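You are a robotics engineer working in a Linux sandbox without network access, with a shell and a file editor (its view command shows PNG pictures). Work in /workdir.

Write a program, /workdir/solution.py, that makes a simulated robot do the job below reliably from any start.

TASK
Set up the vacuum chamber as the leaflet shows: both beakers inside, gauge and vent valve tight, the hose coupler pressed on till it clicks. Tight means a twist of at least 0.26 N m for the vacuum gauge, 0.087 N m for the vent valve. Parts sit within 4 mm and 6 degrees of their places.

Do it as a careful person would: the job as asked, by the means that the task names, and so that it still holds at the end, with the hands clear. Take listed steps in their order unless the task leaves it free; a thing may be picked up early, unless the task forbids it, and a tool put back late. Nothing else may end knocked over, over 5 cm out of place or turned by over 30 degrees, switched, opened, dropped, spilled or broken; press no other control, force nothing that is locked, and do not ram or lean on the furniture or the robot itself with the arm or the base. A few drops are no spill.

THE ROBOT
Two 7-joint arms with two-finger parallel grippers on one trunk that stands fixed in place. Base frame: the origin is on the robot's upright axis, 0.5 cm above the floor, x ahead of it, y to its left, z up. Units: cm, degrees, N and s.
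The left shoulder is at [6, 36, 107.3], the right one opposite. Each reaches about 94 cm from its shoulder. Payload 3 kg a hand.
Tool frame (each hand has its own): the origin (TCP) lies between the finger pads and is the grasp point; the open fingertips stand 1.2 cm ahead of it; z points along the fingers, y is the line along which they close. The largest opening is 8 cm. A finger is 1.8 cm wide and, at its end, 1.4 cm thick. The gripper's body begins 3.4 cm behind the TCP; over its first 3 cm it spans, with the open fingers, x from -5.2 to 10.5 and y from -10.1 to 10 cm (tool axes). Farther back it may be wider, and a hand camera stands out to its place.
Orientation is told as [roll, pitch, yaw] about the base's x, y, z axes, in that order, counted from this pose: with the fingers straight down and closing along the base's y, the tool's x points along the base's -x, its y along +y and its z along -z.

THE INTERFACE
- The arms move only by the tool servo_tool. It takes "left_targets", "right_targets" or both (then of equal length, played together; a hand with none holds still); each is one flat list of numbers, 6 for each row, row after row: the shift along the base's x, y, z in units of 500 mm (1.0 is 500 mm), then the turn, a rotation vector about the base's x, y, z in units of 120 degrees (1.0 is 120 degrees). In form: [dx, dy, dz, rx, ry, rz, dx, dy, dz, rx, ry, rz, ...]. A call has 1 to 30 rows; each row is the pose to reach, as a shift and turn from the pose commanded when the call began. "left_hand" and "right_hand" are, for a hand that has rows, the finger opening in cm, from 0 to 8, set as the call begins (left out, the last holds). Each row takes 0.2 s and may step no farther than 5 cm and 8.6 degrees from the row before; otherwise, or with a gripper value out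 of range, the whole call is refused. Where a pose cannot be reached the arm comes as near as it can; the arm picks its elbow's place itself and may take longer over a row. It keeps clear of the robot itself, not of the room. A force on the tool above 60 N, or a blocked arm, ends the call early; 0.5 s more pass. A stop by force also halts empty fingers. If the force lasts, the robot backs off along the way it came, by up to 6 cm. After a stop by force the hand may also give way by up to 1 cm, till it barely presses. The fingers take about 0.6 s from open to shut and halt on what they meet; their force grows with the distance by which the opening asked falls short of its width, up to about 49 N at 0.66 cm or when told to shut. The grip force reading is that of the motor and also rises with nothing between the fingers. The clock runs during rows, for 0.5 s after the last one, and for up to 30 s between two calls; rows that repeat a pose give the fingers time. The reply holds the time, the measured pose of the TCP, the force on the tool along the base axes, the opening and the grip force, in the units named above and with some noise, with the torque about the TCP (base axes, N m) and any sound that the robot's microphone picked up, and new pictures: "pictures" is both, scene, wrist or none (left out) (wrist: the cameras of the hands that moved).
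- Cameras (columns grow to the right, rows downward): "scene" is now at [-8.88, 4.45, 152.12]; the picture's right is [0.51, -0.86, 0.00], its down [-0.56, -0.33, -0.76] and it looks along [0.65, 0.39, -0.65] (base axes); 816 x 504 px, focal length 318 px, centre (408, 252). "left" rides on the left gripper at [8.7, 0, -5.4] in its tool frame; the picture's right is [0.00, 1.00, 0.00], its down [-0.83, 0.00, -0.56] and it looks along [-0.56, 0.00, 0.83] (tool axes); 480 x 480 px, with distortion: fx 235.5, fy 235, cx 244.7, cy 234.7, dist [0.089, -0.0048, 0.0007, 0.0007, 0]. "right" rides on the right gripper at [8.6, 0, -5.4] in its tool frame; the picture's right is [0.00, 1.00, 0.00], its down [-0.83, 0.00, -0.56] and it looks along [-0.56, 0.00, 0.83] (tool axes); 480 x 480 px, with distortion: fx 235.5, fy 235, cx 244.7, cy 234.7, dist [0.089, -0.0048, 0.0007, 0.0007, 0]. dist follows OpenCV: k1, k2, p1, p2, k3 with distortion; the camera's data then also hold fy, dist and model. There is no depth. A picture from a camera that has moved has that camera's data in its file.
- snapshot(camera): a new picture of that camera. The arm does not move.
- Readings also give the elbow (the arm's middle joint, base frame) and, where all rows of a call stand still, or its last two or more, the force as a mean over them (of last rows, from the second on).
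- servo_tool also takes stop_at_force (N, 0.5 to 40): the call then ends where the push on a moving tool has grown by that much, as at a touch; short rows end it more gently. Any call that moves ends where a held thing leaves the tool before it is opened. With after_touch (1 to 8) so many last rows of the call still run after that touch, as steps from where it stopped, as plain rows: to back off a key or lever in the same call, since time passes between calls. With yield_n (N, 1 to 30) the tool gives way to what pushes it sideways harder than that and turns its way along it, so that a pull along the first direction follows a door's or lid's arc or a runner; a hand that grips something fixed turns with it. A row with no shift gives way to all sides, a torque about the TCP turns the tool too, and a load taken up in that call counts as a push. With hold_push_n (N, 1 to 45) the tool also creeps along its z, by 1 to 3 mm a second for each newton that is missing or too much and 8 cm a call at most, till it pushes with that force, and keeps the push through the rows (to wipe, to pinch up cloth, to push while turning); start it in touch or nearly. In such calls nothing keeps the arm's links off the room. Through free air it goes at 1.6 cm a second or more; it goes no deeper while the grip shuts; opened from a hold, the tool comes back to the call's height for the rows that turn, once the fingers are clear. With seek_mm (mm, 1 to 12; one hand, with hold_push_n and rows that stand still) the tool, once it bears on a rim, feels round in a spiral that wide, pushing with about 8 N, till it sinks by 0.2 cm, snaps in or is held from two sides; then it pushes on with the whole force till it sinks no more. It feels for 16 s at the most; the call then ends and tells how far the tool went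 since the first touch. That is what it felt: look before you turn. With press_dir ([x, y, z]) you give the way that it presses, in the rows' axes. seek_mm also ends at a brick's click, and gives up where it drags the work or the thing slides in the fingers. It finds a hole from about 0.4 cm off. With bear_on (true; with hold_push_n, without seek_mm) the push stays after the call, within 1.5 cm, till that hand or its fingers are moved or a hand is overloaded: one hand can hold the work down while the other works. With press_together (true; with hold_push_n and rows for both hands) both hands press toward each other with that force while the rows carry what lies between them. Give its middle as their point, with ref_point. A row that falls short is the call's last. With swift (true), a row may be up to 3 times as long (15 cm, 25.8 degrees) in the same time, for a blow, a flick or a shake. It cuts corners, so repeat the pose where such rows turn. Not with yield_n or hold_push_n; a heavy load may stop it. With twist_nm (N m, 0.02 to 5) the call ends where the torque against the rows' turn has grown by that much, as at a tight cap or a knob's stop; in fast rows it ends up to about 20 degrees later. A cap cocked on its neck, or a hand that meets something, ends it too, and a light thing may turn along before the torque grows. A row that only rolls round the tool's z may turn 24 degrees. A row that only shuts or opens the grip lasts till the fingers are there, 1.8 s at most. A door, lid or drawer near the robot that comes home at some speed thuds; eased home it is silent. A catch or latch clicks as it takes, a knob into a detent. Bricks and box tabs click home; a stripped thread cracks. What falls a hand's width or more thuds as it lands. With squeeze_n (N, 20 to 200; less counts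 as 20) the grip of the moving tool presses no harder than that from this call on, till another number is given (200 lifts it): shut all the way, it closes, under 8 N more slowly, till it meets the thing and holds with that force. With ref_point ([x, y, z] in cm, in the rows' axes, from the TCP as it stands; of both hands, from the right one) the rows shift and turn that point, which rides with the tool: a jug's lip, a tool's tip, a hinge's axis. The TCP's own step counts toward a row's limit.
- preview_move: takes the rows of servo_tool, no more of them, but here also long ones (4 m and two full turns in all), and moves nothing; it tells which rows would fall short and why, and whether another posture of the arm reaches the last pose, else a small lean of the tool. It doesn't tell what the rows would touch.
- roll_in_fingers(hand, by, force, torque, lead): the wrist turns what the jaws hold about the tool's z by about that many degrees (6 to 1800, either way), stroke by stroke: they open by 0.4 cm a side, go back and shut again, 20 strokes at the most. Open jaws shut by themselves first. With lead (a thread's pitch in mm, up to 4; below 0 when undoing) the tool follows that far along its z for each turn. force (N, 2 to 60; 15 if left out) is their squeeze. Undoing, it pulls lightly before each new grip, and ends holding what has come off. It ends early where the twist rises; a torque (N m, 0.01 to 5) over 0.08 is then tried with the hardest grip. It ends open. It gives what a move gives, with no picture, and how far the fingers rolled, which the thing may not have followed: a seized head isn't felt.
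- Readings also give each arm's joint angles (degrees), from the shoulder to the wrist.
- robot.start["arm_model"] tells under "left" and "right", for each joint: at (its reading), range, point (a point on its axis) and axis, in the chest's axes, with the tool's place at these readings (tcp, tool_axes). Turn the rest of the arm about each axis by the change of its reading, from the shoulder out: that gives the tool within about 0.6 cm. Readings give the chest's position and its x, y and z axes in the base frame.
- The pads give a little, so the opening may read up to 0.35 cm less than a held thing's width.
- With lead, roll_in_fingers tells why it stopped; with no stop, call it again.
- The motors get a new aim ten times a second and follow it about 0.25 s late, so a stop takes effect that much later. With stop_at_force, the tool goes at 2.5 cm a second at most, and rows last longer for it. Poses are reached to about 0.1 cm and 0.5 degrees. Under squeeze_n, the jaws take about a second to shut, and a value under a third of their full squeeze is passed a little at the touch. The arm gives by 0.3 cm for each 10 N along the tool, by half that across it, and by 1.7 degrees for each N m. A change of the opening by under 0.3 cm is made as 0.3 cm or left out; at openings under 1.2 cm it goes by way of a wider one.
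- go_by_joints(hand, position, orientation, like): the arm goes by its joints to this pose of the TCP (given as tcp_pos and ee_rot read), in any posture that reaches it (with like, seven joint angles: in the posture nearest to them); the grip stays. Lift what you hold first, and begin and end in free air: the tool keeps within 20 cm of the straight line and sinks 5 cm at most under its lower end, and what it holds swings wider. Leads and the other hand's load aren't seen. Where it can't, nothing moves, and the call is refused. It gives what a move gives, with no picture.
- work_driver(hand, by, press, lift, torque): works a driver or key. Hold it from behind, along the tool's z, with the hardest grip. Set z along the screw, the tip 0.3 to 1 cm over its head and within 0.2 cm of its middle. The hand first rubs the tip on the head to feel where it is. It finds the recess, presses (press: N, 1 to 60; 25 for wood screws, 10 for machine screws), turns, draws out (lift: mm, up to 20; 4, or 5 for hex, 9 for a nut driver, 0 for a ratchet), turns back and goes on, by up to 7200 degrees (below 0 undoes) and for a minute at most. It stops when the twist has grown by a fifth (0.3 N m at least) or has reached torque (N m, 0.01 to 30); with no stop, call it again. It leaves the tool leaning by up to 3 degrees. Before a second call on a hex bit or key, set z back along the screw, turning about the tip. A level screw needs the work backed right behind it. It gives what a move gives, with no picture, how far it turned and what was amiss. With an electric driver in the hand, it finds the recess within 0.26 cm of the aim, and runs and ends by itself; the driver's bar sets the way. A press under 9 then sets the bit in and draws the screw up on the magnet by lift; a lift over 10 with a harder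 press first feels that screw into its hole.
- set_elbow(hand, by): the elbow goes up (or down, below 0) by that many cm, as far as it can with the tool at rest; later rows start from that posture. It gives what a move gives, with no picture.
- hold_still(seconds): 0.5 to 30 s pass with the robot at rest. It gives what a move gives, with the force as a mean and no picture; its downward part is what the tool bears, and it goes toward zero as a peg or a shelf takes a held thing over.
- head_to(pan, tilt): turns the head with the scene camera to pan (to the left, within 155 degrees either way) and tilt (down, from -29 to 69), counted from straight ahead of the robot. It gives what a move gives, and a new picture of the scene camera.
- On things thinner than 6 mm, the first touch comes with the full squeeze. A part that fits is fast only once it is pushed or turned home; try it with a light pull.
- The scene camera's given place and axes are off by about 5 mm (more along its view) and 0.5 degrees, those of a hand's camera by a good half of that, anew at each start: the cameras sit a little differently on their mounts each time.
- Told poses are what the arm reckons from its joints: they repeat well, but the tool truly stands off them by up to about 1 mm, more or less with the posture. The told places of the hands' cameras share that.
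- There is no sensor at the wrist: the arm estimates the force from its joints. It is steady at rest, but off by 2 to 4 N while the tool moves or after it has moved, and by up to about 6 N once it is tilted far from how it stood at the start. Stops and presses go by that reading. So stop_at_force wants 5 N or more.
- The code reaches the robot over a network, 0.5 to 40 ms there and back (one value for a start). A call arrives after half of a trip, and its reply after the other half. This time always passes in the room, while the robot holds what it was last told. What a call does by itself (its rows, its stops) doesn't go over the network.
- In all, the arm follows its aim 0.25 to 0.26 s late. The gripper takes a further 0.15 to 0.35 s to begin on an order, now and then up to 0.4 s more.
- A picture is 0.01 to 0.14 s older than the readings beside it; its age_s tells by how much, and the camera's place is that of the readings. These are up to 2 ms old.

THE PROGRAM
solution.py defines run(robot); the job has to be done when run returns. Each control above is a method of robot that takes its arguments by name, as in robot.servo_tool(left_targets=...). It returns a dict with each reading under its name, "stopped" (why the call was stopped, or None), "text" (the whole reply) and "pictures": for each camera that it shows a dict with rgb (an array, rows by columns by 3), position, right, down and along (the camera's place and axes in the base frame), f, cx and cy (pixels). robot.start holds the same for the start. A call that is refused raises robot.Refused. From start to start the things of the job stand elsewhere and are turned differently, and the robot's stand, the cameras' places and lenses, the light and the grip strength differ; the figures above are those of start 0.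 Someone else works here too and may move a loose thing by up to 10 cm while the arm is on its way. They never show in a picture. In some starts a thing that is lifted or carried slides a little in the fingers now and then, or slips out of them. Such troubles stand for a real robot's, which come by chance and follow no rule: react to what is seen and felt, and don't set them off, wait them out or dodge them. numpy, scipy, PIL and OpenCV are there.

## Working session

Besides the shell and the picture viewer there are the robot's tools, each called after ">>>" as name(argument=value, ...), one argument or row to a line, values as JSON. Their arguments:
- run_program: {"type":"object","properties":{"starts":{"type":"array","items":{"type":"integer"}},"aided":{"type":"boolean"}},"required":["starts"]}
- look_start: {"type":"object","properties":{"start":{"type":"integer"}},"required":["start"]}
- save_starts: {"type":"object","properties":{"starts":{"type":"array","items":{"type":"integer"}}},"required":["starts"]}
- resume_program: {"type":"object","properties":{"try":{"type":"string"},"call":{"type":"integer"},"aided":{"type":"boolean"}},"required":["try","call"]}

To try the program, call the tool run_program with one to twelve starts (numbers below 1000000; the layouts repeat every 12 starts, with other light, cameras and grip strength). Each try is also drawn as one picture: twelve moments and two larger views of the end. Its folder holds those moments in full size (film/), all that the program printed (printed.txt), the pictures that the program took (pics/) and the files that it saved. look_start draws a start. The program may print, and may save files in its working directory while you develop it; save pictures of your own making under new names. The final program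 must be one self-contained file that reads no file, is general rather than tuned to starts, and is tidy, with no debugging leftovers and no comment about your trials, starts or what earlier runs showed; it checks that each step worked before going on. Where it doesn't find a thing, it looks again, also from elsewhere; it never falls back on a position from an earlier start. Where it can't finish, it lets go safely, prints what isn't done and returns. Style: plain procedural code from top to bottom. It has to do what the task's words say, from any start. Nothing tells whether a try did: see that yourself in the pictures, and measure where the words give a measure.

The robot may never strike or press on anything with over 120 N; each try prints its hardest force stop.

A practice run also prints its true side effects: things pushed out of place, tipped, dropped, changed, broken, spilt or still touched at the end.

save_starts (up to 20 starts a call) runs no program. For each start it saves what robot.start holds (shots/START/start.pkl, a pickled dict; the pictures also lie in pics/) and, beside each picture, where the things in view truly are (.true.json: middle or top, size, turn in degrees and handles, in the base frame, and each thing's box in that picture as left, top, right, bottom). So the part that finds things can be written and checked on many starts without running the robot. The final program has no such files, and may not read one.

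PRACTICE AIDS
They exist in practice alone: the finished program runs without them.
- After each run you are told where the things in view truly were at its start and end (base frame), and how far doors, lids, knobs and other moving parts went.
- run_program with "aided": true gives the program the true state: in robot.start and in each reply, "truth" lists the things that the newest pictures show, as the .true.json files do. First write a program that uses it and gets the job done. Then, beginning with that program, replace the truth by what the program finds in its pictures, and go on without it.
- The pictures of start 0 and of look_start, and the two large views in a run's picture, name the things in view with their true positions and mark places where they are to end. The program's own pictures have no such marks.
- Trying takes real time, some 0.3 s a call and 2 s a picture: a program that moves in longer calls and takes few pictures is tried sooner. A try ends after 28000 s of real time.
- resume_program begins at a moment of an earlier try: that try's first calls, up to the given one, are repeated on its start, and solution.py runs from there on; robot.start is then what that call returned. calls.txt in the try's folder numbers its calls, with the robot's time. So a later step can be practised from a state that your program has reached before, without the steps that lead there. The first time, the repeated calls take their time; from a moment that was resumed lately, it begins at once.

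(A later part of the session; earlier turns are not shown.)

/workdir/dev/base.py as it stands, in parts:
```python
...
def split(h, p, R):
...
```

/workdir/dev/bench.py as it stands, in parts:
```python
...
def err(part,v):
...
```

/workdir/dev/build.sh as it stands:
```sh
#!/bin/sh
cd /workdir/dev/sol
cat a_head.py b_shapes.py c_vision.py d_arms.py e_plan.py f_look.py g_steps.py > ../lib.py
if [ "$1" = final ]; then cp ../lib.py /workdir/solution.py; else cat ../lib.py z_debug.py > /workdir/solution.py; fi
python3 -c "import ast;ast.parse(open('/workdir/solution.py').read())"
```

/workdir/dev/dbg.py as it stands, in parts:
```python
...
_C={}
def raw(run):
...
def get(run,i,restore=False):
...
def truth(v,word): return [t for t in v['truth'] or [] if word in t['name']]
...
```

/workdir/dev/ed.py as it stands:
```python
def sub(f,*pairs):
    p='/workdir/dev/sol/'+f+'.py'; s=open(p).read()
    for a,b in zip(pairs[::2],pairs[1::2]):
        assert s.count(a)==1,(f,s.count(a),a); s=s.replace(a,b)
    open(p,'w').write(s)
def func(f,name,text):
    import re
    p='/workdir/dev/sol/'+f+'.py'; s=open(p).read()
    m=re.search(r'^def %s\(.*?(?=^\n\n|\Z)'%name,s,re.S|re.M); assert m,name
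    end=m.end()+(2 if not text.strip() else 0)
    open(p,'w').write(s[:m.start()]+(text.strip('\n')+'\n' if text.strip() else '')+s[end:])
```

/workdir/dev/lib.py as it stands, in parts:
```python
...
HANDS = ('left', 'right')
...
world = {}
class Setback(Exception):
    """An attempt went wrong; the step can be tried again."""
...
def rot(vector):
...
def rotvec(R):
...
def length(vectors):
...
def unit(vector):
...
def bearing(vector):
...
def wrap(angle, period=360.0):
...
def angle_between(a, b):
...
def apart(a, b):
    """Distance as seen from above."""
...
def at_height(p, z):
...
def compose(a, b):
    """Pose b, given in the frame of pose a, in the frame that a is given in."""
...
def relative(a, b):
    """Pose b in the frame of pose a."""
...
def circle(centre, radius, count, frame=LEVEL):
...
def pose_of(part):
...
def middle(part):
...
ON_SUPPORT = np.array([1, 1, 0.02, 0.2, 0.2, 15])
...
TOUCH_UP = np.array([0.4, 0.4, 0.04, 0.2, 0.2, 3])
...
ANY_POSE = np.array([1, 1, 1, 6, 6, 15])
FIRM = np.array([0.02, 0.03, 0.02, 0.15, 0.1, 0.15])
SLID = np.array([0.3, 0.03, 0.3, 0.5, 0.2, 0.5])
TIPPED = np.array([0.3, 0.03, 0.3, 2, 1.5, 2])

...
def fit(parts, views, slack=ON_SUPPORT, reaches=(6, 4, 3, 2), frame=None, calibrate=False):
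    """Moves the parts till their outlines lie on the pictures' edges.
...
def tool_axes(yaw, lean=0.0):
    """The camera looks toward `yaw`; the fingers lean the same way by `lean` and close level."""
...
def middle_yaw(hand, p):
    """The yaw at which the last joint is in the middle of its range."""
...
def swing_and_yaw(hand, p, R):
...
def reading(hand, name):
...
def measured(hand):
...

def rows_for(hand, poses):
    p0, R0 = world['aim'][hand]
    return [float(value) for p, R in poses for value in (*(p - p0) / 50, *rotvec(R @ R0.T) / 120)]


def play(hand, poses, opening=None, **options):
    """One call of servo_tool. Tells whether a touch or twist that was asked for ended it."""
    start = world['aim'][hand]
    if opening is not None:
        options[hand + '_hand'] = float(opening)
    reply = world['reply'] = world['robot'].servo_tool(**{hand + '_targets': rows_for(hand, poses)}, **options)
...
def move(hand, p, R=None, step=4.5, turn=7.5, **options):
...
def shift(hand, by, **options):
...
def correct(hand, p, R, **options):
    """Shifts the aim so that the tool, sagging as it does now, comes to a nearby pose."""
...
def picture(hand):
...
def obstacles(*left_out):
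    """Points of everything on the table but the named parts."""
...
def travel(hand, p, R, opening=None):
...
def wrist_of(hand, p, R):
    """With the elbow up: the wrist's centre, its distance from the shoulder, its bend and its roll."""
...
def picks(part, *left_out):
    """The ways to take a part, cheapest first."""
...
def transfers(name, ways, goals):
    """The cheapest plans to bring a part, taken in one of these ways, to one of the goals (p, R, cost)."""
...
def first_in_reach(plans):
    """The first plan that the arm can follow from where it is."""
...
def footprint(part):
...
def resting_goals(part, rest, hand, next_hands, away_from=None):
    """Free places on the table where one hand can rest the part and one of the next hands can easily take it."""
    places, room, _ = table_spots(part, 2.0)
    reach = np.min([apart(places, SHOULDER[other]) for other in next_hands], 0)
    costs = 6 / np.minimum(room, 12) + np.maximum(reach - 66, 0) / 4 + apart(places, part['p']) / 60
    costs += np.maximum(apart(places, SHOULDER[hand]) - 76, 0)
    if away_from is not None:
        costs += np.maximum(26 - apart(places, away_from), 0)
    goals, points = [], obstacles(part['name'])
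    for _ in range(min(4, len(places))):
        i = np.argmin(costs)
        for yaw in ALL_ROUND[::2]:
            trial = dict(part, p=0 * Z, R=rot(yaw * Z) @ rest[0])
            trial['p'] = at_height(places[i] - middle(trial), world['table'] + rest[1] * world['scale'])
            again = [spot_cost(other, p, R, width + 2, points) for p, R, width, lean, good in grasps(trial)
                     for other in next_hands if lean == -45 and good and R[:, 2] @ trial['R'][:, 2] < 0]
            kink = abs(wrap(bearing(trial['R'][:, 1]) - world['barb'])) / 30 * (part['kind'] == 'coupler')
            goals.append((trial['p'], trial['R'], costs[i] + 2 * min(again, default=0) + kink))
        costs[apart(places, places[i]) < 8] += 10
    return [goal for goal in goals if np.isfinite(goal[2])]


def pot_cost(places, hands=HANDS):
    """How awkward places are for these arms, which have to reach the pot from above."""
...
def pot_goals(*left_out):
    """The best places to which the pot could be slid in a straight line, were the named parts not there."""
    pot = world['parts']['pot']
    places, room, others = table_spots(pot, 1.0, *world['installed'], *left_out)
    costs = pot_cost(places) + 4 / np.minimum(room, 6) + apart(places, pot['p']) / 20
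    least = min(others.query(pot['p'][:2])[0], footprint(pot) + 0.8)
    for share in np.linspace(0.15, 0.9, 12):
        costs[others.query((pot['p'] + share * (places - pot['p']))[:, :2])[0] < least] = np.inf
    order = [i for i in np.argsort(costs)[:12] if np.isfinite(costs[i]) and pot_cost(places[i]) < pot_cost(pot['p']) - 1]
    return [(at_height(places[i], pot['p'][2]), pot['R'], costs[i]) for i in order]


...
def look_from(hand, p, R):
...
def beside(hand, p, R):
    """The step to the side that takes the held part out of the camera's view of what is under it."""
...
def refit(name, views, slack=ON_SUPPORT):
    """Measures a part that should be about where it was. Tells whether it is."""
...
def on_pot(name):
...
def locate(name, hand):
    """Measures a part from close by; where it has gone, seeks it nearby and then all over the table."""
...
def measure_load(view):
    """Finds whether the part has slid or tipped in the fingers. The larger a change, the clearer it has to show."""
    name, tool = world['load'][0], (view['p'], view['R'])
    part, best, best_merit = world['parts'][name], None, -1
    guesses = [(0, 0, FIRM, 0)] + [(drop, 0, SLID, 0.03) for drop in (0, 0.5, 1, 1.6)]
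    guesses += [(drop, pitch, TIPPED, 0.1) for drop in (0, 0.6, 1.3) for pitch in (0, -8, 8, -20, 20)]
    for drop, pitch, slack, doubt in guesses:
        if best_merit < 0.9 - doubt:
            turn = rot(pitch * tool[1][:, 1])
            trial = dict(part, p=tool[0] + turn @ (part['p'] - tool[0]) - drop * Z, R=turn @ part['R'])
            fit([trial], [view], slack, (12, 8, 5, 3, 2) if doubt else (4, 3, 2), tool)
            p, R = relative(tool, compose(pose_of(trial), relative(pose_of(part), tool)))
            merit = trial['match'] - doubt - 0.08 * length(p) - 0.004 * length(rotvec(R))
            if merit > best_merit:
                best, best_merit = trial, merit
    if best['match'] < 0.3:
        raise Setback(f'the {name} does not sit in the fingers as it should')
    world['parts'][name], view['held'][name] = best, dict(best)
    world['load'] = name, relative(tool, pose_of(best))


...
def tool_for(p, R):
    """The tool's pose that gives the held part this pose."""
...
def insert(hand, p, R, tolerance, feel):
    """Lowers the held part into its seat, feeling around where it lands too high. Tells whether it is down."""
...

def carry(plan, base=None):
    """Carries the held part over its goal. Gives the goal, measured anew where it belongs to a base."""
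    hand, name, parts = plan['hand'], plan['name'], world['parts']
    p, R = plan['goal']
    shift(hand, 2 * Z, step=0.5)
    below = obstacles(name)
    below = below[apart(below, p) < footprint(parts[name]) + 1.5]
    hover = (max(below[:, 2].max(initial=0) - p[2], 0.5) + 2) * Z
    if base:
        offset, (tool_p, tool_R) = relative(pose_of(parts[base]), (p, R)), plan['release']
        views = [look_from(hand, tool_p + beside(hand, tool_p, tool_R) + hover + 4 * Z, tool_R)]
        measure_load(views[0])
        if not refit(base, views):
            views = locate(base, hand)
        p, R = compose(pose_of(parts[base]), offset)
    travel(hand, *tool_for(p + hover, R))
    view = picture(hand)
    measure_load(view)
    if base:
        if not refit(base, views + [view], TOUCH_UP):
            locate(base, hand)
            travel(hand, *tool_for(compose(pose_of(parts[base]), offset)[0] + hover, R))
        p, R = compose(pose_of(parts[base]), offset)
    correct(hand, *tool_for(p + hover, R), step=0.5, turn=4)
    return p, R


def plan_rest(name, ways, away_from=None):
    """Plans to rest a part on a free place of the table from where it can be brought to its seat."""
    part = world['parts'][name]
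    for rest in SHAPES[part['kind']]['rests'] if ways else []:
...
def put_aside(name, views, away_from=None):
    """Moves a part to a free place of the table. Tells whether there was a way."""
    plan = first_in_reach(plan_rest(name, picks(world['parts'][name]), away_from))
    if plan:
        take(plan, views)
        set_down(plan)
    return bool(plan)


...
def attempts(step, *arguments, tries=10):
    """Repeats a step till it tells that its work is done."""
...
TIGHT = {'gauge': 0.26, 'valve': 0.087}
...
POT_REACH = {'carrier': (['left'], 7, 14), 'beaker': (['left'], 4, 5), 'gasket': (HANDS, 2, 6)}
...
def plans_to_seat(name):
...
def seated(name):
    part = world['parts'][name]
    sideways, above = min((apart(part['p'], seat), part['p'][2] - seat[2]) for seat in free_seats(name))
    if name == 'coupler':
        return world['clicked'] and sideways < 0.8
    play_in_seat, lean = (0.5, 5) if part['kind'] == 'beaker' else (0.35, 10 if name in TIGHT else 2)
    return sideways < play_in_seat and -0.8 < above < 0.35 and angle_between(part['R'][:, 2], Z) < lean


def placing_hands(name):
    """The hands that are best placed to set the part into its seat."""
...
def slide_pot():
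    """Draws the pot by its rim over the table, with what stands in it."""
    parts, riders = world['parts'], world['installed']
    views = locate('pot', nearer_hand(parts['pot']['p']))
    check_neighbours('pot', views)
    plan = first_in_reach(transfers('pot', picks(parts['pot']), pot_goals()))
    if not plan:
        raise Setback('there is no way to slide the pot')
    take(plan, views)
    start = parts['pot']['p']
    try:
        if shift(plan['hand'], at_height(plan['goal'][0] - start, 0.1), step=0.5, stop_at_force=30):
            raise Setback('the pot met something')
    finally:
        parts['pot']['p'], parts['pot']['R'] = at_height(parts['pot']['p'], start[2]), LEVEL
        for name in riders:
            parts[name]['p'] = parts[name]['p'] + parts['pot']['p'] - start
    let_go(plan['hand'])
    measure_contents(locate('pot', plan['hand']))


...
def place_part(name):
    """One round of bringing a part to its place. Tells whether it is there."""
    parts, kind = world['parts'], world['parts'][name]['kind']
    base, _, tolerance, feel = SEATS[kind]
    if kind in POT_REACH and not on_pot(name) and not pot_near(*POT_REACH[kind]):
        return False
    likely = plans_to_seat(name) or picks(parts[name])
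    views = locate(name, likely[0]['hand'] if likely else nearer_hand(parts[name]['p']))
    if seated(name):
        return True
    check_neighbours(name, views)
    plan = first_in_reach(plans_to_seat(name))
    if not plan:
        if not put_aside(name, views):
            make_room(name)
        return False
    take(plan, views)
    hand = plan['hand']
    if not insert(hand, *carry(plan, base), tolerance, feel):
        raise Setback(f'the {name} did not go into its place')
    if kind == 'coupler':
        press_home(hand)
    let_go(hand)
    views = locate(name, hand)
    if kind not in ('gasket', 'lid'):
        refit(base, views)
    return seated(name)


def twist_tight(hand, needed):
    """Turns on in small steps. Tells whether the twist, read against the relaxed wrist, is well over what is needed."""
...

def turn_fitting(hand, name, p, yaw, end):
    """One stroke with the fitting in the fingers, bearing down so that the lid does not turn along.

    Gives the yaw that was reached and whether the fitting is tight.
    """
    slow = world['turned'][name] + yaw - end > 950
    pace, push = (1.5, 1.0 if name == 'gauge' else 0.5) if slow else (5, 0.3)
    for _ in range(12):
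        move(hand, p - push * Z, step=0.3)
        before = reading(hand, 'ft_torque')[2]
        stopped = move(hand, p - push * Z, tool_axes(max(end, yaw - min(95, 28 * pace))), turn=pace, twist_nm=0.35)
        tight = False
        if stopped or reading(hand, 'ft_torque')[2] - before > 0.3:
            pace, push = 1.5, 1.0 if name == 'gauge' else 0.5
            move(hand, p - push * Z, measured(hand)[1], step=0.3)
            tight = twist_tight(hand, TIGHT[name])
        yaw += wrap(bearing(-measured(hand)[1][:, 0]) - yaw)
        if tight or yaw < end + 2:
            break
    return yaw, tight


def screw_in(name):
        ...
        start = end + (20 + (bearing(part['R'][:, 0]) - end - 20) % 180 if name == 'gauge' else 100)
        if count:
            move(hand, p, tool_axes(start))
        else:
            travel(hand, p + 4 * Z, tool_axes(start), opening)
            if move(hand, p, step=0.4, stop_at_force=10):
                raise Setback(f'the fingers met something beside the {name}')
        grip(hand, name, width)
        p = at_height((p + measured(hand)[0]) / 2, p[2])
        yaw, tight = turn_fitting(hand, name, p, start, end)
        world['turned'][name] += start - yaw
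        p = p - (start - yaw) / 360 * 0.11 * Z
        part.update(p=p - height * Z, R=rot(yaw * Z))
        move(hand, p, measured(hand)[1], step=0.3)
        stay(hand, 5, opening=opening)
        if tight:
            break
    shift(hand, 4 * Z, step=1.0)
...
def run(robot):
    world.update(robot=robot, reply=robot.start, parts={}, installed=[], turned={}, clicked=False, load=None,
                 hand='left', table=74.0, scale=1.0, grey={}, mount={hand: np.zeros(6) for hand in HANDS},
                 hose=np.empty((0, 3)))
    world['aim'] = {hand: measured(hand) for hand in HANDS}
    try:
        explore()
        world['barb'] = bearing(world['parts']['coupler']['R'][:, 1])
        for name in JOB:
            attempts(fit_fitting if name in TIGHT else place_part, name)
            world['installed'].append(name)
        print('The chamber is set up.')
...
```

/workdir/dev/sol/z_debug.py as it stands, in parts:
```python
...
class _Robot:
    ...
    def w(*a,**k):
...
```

```bash
cd /workdir/dev; python3 - <<'E'
from dbg import *
for i in range(52,58):
    v=raw('020:71')[i]; print(i,v['call'],v['hand'],[(t['centre'],t['tilt']) for t in truth(v,'gasket')],[(t['centre']) for t in truth(v,'pot')])
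i=[k for k,v in enumerate(raw('020:67')) if v['call']==232][0]; get('020:67',i,True)
for p in plans_to_seat('gauge'):
    for q in (p['grasp'],p['release']): print(p['hand'],q[0],swing_and_yaw(p['hand'],*q),middle_yaw(p['hand'],q[0]),wrist_of(p['hand'],*q)[1:])
print(placing_hands('gauge'))
E
./tr 020 71 176 189 130
```

```text
52 174 left [([71.6, 13.9, 85.1], 0)] [[71.7, 13.9, 80.0]]
53 176 left [([71.6, 13.9, 85.1], 0)] [[71.7, 13.9, 80.0]]
54 179 right [([71.6, 13.9, 85.1], 0)] [[71.7, 13.9, 80.0]]
55 181 right [([71.6, 13.9, 85.1], 0)] [[71.7, 13.9, 80.0]]
56 184 right [([71.6, 13.9, 85.1], 0)] [[71.7, 13.9, 80.0]]
57 189 right [([71.8, 14.3, 85.6], 4)] [[71.7, 13.9, 80.0]]
right [ 70.   -52.55  76.1 ] (array([45.,  0.,  0.]), np.float64(-90.0)) 30.50319526305241 (np.float64(65.01782025319193), np.float64(72.54828548712986), np.float64(42.40084084203399))
right [66.75  7.68 92.74] (array([38.97, 22.5 ,  0.  ]), np.float64(119.99999999999997)) 80.71760158737763 (np.float64(66.66585129679618), np.float64(71.97338268363423), np.float64(47.888717881763306))
right [ 70.   -52.55  76.06] (array([52.,  0.,  0.]), np.float64(-90.0)) 30.50319526305241 (np.float64(66.31247971902769), np.float64(79.60592870815118), np.float64(45.93194339377176))
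right [66.73  7.71 92.74] (array([32.91, 19.  ,  0.  ]), np.float64(119.99999999999997)) 80.7457314735747 (np.float64(66.39552180123586), np.float64(68.59408227563932), np.float64(41.35329126487199))
['left', 'right']
176 400.5 l n2 {pictures:wrist} p[71.99,13.73,104.29] r[0.3,-0.7,34.3] F[-1.1,1.4,0.8] T[-0.16,0.07,0.08] g8.0  J[17,27,1,83,-1,68
177 403.9 l n12  p[40.17,47.78,111.27] r[0.3,-0.7,-2.1] F[1.9,-1.0,0.8] T[0.2,0.21,0.12] g8.0  J[0,-37,-16,146,-10,69,-11]
178 407.8 r n13 {right_hand:8.0} p[64.48,-3.9,99.79] r[0.1,0.2,-26.1] F[-2.1,-0.4,0.6] T[0.13,-0.21,-0.02] g8.0  J[18,24,11,95,-5,
179 409.4 r n2 {pictures:wrist} p[64.47,-3.78,99.69] r[0.1,0.2,-26.1] F[-2.5,-0.1,-1.6] T[0.13,-0.23,0.05] g8.0  J[18,25,11,95,-5,
180 413.2 r n16 {right_hand:8.0} p[64.47,-3.79,99.72] r[-0.1,0.3,84.2] F[-3.9,-0.8,-0.2] T[0.01,-0.47,0.12] g8.0  J[5,27,27,95,-14
181 414.1 r n2 {pictures:wrist} p[64.48,-3.78,99.7] r[0.0,0.3,84.0] F[-3.7,-1.3,-0.4] T[0.07,-0.46,0.11] g8.0  J[5,27,27,95,-14,61
182 416.6 r n6 {right_hand:4.6} p[64.3,-2.55,91.4] r[-0.4,-21.5,94.7] F[-2.4,-0.3,-0.5] T[0.05,-0.17,0.0] g4.61  J[-7,34,37,106,0,
183 420.1 r n8 {stop_at_force:15} p[64.27,-2.52,83.85] r[-0.2,-21.8,95.0] F[-1.2,-0.5,-1.6] T[0.11,0.01,0.19] g4.61  J[-4,42,34,10
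184 421.0 r n2 {pictures:wrist} p[64.27,-2.52,83.88] r[-0.2,-21.8,94.9] F[-1.0,-0.3,-1.7] T[0.09,0.03,0.19] g4.61  J[-4,42,34,105,
185 424.6 r n15 {stop_at_force:10} p[64.22,-2.55,77.97] r[0.2,-22.1,94.4] F[-1.5,-0.8,-1.2] T[0.16,-0.11,-0.06] g4.61  J[-2,49,31,
186 427.2 r n8 {squeeze_n:200,right_hand:0.0} p[64.27,-2.64,77.97] r[0.1,-22.1,94.4] F[-2.4,-0.4,-0.3] T[0.03,-0.24,0.04] g2.4  J[
187 428.7 r n5  p[64.25,-2.6,79.96] r[0.2,-22.1,94.3] F[-1.8,-0.6,-5.2] T[0.11,-0.13,0.0] g2.4  J[-3,47,32,104,-3,27,-72]
188 431.4 r n11  p[58.89,13.64,95.26] r[-0.5,-21.8,91.6] F[-0.7,-0.9,-4.8] T[0.26,-0.03,-0.01] g2.4  J[11,37,34,96,-4,38,-50]
189 432.4 r n2 {pictures:wrist} p[58.79,13.71,95.26] r[-0.4,-21.9,91.7] F[-1.7,-1.5,-5.0] T[0.39,-0.16,-0.1] g2.4  J[11,37,35,96,-
```

```bash
cd /workdir/dev; cat > gk.py <<'E'
from bench import *
import dbg
for d in sorted(glob.glob('../runs/019_start*')+glob.glob('../runs/020_start*')):
    run=d[8:11]+':'+d.split('start')[1]; prev=None
    for i in range(14,len(raw(run))):
        r=raw(run)[i]; w=pickle.loads(r['world']); load=w['load'] and w['load'][0]
        if load=='gasket' and prev!=load:
            v=get(run,i,True); p=world['parts'][load]; e0,t=err(p,r); s='%s lean %2d side %+d prior %s t%d'%(run[4:],angle_between(r['R'][:,2],-Z)*np.sign(-r['R'][2,0]),np.sign(w['load'][1][0][1]),e0@r['R'],t['tilt'])
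            for sl in ([.3,.03,.3,.5,.2,.5],[.5,.1,.05,.1,.1,4],[.5,.1,.1,.3,1,4]):
                q=dict(p); fit([q],[v],np.array(sl),(12,8,5,3,2),(v['p'],v['R'])); s+=' | %s %s m%d'%(err(q,r)[0]@r['R'],np.round(rotvec(q['R']@p['R'].T)@r['R'])[:2],100*q['match'])
            print(s.replace('  ',' '))
        prev=load
    dbg._C.clear()
E
python3 gk.py
```

```text
60 lean 0 side -1 prior [ 0.61 -0.14 0.23] t1 | [ 0.22 -0.14 0.12] [0. 0.] m33 | [-0.03 -0.01 0.23] [-0. -0.] m71 | [-0.04 -0.01 0.24] [-0. -0.] m71
61 lean 0 side -1 prior [ 0.7 -0.11 0.12] t2 | [-0.07 -0.11 0.42] [0. 0.] m40 | [ 0.3 -0.1  0.12] [0. 0.] m39 | [ 0.37 -0.12 0.24] [-0. 2.] m34
61 lean 4 side +1 prior [-0.21 0.15 0.19] t2 | [ 0.13 0.16 -0.09] [-0. -0.] m30 | [-0.05 0.03 0.2 ] [ 0. -0.] m42 | [-0.06 0.1  0.16] [-0. -1.] m48
53 lean 0 side -1 prior [ 0.13 -0.06 0.01] t0 | [-0.02 -0.06 0.05] [ 0. -0.] m65 | [ 0.01 -0.06 0.02] [-0. -0.] m66 | [-0.05 -0.06 0.07] [ 0. -0.] m68
55 lean 0 side -1 prior [ 0.58 -0.04 0.01] t1 | [ 0.28 -0.04 -0.13] [0. 0.] m47 | [0.07 0.01 0.01] [-0. -0.] m63 | [-0.03 0.02 0.08] [-0. -0.] m73
62 lean 0 side -1 prior [ 0.22 -0.05 0.28] t2 | [-0.13 -0.06 0.32] [0. 0.] m64 | [-0.11 -0.06 0.29] [0. 0.] m66 | [-0.06 -0.08 0.46] [-0. 2.] m60
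63 lean 0 side -1 prior [ 0.29 -0.03 0.06] t1 | [-0.01 -0.02 0.15] [-0. 0.] m57 | [0.01 0.01 0.07] [-0. -0.] m66 | [-0.03 0.01 0.11] [-0. -0.] m71
64 lean 0 side -1 prior [ 0.47 -0.01 0.19] t1 | [-0.05 -0.03 0.13] [ 0. -0.] m72 | [-0.1 -0.03 0.19] [-0. -0.] m64 | [-0.03 -0.07 0.32] [-0. 2.] m46
65 lean 0 side -1 prior [ 0.25 -0.01 -0.02] t1 | [-0.02 -0.01 0.05] [-0. -0.] m75 | [ 0.03 -0.02 -0. ] [-0. -0.] m68 | [-0.01 -0.01 0.04] [-0. -0.] m74
66 lean 0 side -1 prior [-0.69 -0.09 0.23] t2 | [-0.09 -0.08 0.44] [-0. -0.] m52 | [-0.  -0.06 0.23] [ 0. -0.] m38 | [-0.05 -0.05 0.26] [ 0. -0.] m48
67 lean 0 side -1 prior [ 0.53 -0.12 0.01] t0 | [ 0.23 -0.12 -0.16] [0. 0.] m58 | [-0.01 -0.04 0.02] [-0. -0.] m73 | [-0.03 -0.05 0.03] [-0. -0.] m73
68 lean 0 side -1 prior [-0.03 -0.11 0.03] t0 | [-0.1 -0.11 0.23] [-0. 0.] m53 | [-0.04 0.  0.04] [-0. -0.] m71 | [-0.1  0.01 0.09] [-0. -0.] m68
69 lean 0 side +1 prior [0.  0.04 0.2 ] t0 | [0.  0.04 0.22] [-0. -0.] m62 | [0.02 0.05 0.22] [0. 0.] m62 | [0.  0.06 0.2 ] [-0. -1.] m66
70 lean 0 side -1 prior [ 0.29 -0.05 -0.03] t1 | [-0.04 -0.05 0.17] [-0. 0.] m62 | [ 0.03 0.01 -0.03] [-0. -0.] m54 | [-0.04 0.03 0.03] [-0. -0.] m60
71 lean 0 side -1 prior [ 0.1  0.08 -0.12] t1 | [-0.08 0.09 -0.1 ] [-0. -0.] m73 | [-0.08 0.11 -0.11] [-0. -0.] m75 | [-0.09 0.1 -0.1 ] [ 0. -0.] m75
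```

```bash
cd /workdir/dev; python3 - <<'E'
from ed import *
sub('f_look',"""    guesses = [(0, 0, FIRM, 0)] + [(drop, 0, SLID, 0.03) for drop in (0, 0.5, 1, 1.6)]
    guesses += [(drop, pitch, TIPPED, 0.1) for drop in (0, 0.6, 1.3) for pitch in (0, -8, 8, -20, 20)]
    for drop, pitch, slack, doubt in guesses:
""","""    guesses = [(0, 0 * Z, FIRM, 0)] + [(0, swing * Z, SWUNG, 0.01) for swing in (-3, 0, 3) if name == 'gasket']
    guesses += [(drop, 0 * Z, SLID, 0.03) for drop in (0, 0.5, 1, 1.6)]
    guesses += [(drop, pitch * Y, TIPPED, 0.1) for drop in (0, 0.6, 1.3) for pitch in (0, -8, 8, -20, 20)]
    for drop, turned, slack, doubt in guesses:
""","turn = rot(pitch * tool[1][:, 1])","turn = rot(tool[1] @ turned)")
sub('c_vision',"TIPPED = np","SWUNG = np.array([0.3, 0.08, 0.05, 0.2, 0.3, 4])\nTIPPED = np")
func('d_arms','rows_for','''
def rows_for(hand, poses):
    """The rows for servo_tool; their turn runs on smoothly past half a circle."""
    (p0, R0), rows, turn = world['aim'][hand], [], 0 * Z
    for p, R in poses:
        short = rotvec(R @ R0.T)
        turn = min(short, short - 360 * unit(short), key=lambda vector, last=turn: length(vector - last))
        rows += [*(p - p0) / 50, *turn / 120]
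    return [float(value) for value in rows]
''')
sub('e_plan',"""            goals.append((trial['p'], trial['R'], costs[i] + 2 * min(again, default=0) + kink))
""","""            tried = any(length(middle(trial) - middle(old)) < 5 and length(rotvec(trial['R'] @ old['R'].T)) < 20
                        for old in world['put aside'] if old['name'] == part['name'])
            goals.append((trial['p'], trial['R'], costs[i] + 2 * min(again, default=0) + kink + 10 * tried))
""","""    costs = pot_cost(places) + 4 / np.minimum(room, 6) + apart(places, pot['p']) / 20
""","""    costs = pot_cost(places) + 3 / np.minimum(room - 1, 5) + apart(places, pot['p']) / 20
""")
sub('g_steps',"""    plan = first_in_reach(plan_rest(name, picks(world['parts'][name]), away_from))
""","""    world['put aside'].append(dict(world['parts'][name]))
    plan = first_in_reach(plan_rest(name, picks(world['parts'][name]), away_from))
""","""    world['aim'] = {hand: measured(hand) for hand in HANDS}
""","""    world['aim'], world['put aside'] = {hand: measured(hand) for hand in HANDS}, []
""",
"""    plan = first_in_reach(transfers('pot', picks(parts['pot']), pot_goals()))
""","""    ways, goals = picks(parts['pot']), pot_goals()
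    for pick in ways if goals else []:
        lever = np.cross(pick['grasp'][0] - parts['pot']['p'], unit(goals[0][0] - parts['pot']['p']))[2]
        pick['cost'] += abs(lever) / 2
    plan = first_in_reach(transfers('pot', ways, goals))
""",
"""    if kind not in ('gasket', 'lid'):
        refit(base, views)
""","""    if kind != 'gasket':
        refit(base, views, ANY_POSE if kind == 'lid' else ON_SUPPORT)
""",
"""    if kind in POT_REACH and""","""    if kind == 'lid' and not on_pot(name) and not seated('gasket'):
        world['installed'].pop()
        attempts(place_part, 'gasket')
        world['installed'].append('gasket')
    if kind in POT_REACH and""",
"""    plan = first_in_reach(plans_to_seat(name))
    if not plan:
""","""    plan = first_in_reach(plans_to_seat(name))
    if not plan or (kind == 'lid' and not seated('gasket')):
""",
"""    hand = plan['hand']
    if not insert(hand, *carry(plan, base), tolerance, feel):
""","""    hand, goal = plan['hand'], carry(plan, base)
    if kind == 'lid' and not seated('gasket'):
        raise Setback('the gasket has left its seat')
    if not insert(hand, *goal, tolerance, feel):
""",
"""    play_in_seat, lean = (0.5, 5) if part['kind'] == 'beaker' else (0.35, 10 if name in TIGHT else 2)
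    return sideways < play_in_seat and""","""    lean = 10 if name in TIGHT else 5 if part['kind'] == 'beaker' else 2
    return sideways < (0.35 if name in ('lid', *TIGHT) else 0.5) and""",
"""        p = at_height((p + measured(hand)[0]) / 2, p[2])
""","""        if count == 0 or name == 'gauge':
            p = at_height((p + measured(hand)[0]) / 2, p[2])
""")
func('g_steps','carry','''
def carry(plan, base=None):
    """Carries the held part over its goal. Gives the goal, measured anew where it belongs to a base."""
    hand, name, parts = plan['hand'], plan['name'], world['parts']
    p, R = plan['goal']
    from_pot = at_height(middle(parts[name]) - parts['pot']['p'], 0)
    if name == 'lid' and 17 < length(from_pot) < 19.8:
        shift(hand, (19.8 - length(from_pot)) * unit(from_pot) + 2 * Z, step=0.5)
    shift(hand, 2 * Z, step=0.5)
    below = obstacles(name)
    below = below[apart(below, p) < footprint(parts[name]) + 1.5]
    hover = (max(below[:, 2].max(initial=0) - p[2], 0.5) + 2) * Z
    if base:
        offset, (tool_p, tool_R) = relative(pose_of(parts[base]), (p, R)), plan['release']
        views = [look_from(hand, tool_p + beside(hand, tool_p, tool_R) + hover + 4 * Z, tool_R)]
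        measure_load(views[0])
        if not refit(base, views):
            views = locate(base, hand)
        p = compose(pose_of(parts[base]), offset)[0]
    travel(hand, *tool_for(p + hover, R))
    view = picture(hand)
    measure_load(view)
    if base:
        if not refit(base, views + [view], TOUCH_UP):
            locate(base, hand)
            travel(hand, *tool_for(compose(pose_of(parts[base]), offset)[0] + hover, R))
        p = compose(pose_of(parts[base]), offset)[0]
    correct(hand, *tool_for(p + hover, R), step=0.5, turn=4)
    return p, R
''')
func('g_steps','turn_fitting','''
def bear_down(hand, p, depth):
    """Aims that far under p and eases the push to the side that comes with it."""
    before = reading(hand, 'ft_force')
    move(hand, at_height(world['aim'][hand][0], p[2] - depth), measured(hand)[1], step=0.3)
    if depth > 0.5:
        shift(hand, 0.012 * at_height(reading(hand, 'ft_force') - before, 0))


def turn_fitting(hand, name, p, yaw, end):
    """One stroke with the fitting in the fingers. Gives the yaw that was reached and whether the fitting is tight.

    Near the thread's end the stroke is slow, and the gauge is borne down on so that the lid does not turn along.
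    """
    slow = world['turned'][name] + yaw - end > 950
    for _ in range(12):
        bear_down(hand, p, 1.0 if slow and name == 'gauge' else 0.12)
        pace, before = 1.5 if slow else 5, reading(hand, 'ft_torque')[2]
        goal = tool_axes(max(end, yaw - min(101, 28 * pace)))
        stopped, tight = move(hand, world['aim'][hand][0], goal, turn=pace, twist_nm=0.35), False
        if stopped or reading(hand, 'ft_torque')[2] - before > 0.3:
            bear_down(hand, p, 1.0 if name == 'gauge' else 0.6)
            slow, tight = True, twist_tight(hand, TIGHT[name])
        yaw += wrap(bearing(-measured(hand)[1][:, 0]) - yaw)
        if tight or yaw < end + 2:
            break
    return yaw, tight
''')
E
./build.sh; python3 hb.py 019 | grep -v carrier; python3 hb.py 020 | grep -v " carrier"; for s in 62 63 64 65 66 68 69 70 53; do echo -n "$s: "; ./lg 020 $s | grep -E "touch_down|insert ->|twist_tight|heard" | sed -E 's/.*touch_down -> ([-0-9.]+).*/\1/; s/.*insert -> (.)[a-z]+ off \[[^]]*\] (first |second )?([a-z]{2}).*/\3\1,/; s/.*twist_tight -> (.).*/tw\1/; s/.*heard: ([a-z]+).* F \[[^,]*,[^,]*, ([^]]*)\].*/\1\2/' | tr '\n' ' '; echo; done
```

```text
019:60 48 gasket before [ 0.61 -0.14  0.23] after [-0.01 -0.03  0.23] tilt 0>0 true 1 m71
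019:60 49 gasket before [-0.02 -0.01  0.28] after [-0.03  0.    0.28] tilt 0>0 true 1 m71
019:60 89 coupler before [-0.1   0.02  0.12] after [-0.2   0.04  0.17] tilt 0>0 true 0 m81
019:61 43 gasket before [ 0.7  -0.11  0.12] after [-0.09 -0.1   0.51] tilt 0>1 true 2 m58
019:61 44 gasket before [-0.11 -0.11  0.51] after [-0.11 -0.08  0.5 ] tilt 0>0 true 2 m62
019:61 71 gauge before [-0.09 -0.04 -0.09] after [-0.   -0.04 -0.24] tilt 90>90 true 90 m69
beaker 8 med [0.05 0.05 0.02 0.17 0.69] 90 [0.08 0.08 0.05 0.31 0.74] min m 0.63
gasket 6 med [0.21 0.1  0.26 0.82 0.64] 90 [0.66 0.14 0.51 1.7  0.71] min m 0.48
lid 6 med [0.06 0.05 0.02 0.3  0.84] 90 [0.09 0.06 0.06 0.66 0.86] min m 0.79
gauge 5 med [0.06 0.06 0.03 0.2  0.79] 90 [0.1  0.09 0.15 0.39 0.81] min m 0.69
valve 6 med [0.09 0.11 0.07 0.12 0.6 ] 90 [0.14 0.15 0.11 0.3  0.72] min m 0.38
coupler 4 med [0.06 0.07 0.06 0.4  0.71] 90 [0.11 0.19 0.11 0.49 0.8 ] min m 0.65
020:62 89 gasket before [ 0.22 -0.05  0.28] after [-0.11 -0.05  0.3 ] tilt 0>0 true 2 m66
020:62 90 gasket before [-0.09 -0.07  0.25] after [-0.1  -0.08  0.24] tilt 0>0 true 2 m69
020:63 62 gauge before [-0.11 -0.05 -0.  ] after [-0.27 -0.04  0.11] tilt 90>90 true 90 m58
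020:66 57 gasket before [-0.69 -0.09  0.23] after [-0.04 -0.09  0.25] tilt 0>1 true 2 m71
020:66 58 gasket before [-0.03 -0.11  0.26] after [-0.05 -0.11  0.25] tilt 0>0 true 1 m73
020:68 66 gauge before [-0.2   0.08  0.18] after [-0.19  0.09  0.18] tilt 0>0 true 1 m82
020:68 89 coupler before [-0.22  0.02  0.2 ] after [-0.23  0.02  0.19] tilt 0>0 true 0 m64
020:68 90 coupler before [-0.21 -0.03  0.22] after [-0.22 -0.04  0.21] tilt 0>1 true 1 m64
020:69 54 gasket before [-0.    0.08  0.2 ] after [0.02 0.08 0.24] tilt 0>0 true 0 m66
020:70 92 coupler before [-0.18  0.02 -0.08] after [-0.21  0.05  0.12] tilt 0>0 true 0 m78
020:71 29 beaker before [ 0.06  0.03 -0.12] after [ 0.1   0.08 -0.26] tilt 0>1 true 0 m49
020:71 36 beaker before [-0.01  0.06 -0.15] after [-0.01  0.09 -0.26] tilt 0>0 true 0 m80
020:71 37 beaker before [ 0.03  0.08 -0.28] after [ 0.03  0.11 -0.28] tilt 0>0 true 0 m84
020:71 102 valve before [ 0.04  0.07 -0.13] after [ 0.08  0.07 -0.24] tilt 90>90 true 90 m64
carrier 24 med [0.06 0.06 0.09 0.17 0.88] 90 [0.11 0.11 0.17 0.27 0.9 ] min m 0.84
beaker 52 med [0.06 0.08 0.05 0.21 0.73] 90 [0.11 0.14 0.14 0.71 0.81] min m 0.49
gasket 28 med [0.12 0.07 0.1  0.39 0.73] 90 [0.49 0.13 0.24 0.89 0.75] min m 0.62
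lid 32 med [0.06 0.06 0.05 0.34 0.84] 90 [0.12 0.14 0.16 0.71 0.88] min m 0.48
gauge 48 med [0.06 0.06 0.04 0.19 0.76] 90 [0.14 0.17 0.1  0.66 0.85] min m 0.54
valve 26 med [0.1  0.1  0.06 0.22 0.74] 90 [0.18 0.2  0.16 0.79 0.83] min m 0.37
coupler 22 med [0.09 0.12 0.08 0.45 0.79] 90 [0.2  0.22 0.19 0.7  0.8 ] min m 0.65
62: 0.10 caT, -0.01 beT, thud-0.1 -0.09 thud2.1 0.02 0.11 beT, -0.13 gaT, 0.08 liT, 0.07 0.02 gaT, twF twF twT -0.03 vaT, twT 0.12 coT, snap38.5 
63: 0.12 caT, 0.13 beT, 0.16 beT, -0.08 gaT, 0.06 liT, -0.10 0.03 gaT, twT 0.11 -0.02 vaT, twT 0.12 coT, snap29.9 
64: 0.02 caT, 0.19 beT, 0.16 beT, -0.10 gaT, 0.11 liT, 0.10 0.06 gaT, twT 0.07 0.15 vaT, twT 0.09 coT, snap28.3 
65: 0.09 caT, 0.11 beT, 0.17 beT, -0.05 gaT, 0.05 liT, 0.00 gaT, twF twT 0.06 0.03 vaT, twT 0.05 coT, snap15.2 
66: -0.01 0.08 caT, -0.01 beT, 0.06 beT, -0.06 gaT, 0.08 liT, 0.03 -0.01 gaT, twT 0.04 vaT, twF twT 0.19 coT, snap35.9 
68: 0.02 caT, 0.16 beT, -0.03 0.10 beT, -0.35 gaT, 0.06 liT, -0.21 0.01 gaT, twT 0.22 0.62 -0.04 vaT, twT 0.02 coT, snap26.4 
69: 0.11 caT, 0.17 beT, 0.11 beT, -0.11 gaT, 0.06 liT, 0.06 0.02 gaT, twF twT 0.06 vaT, twF twT 0.11 coT, snap26.4 
70: 0.09 caT, 0.17 beT, 0.05 beT, -0.14 gaT, 0.02 liT, -0.05 0.03 gaT, twF twT -0.29 0.10 vaT, twT 0.15 coT, snap17.2 
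53: 0.04 caT, 0.06 beT, 0.10 beT, -0.09 gaT, 0.02 liT, 0.02 gaT, twT 0.12 0.07 vaT, twF twT 0.18 coT, snap28.2 
```

```bash
cd /workdir/dev && wc -l sol/*.py && cat build.sh && ls ../runs | tail -20
```

```text
   85 sol/a_head.py
  236 sol/b_shapes.py
  296 sol/c_vision.py
  169 sol/d_arms.py
  207 sol/e_plan.py
  170 sol/f_look.py
  441 sol/g_steps.py
   83 sol/z_debug.py
 1687 total
#!/bin/sh
cd /workdir/dev/sol
cat a_head.py b_shapes.py c_vision.py d_arms.py e_plan.py f_look.py g_steps.py > ../lib.py
if [ "$1" = final ]; then cp ../lib.py /workdir/solution.py; else cat ../lib.py z_debug.py > /workdir/solution.py; fi
python3 -c "import ast;ast.parse(open('/workdir/solution.py').read())"
018_start54
018_start55
018_start56
018_start57
018_start58
018_start59
019_start60
019_start61
020_start53
020_start55
020_start62
020_start63
020_start64
020_start65
020_start66
020_start67
020_start68
020_start69
020_start70
020_start71
```

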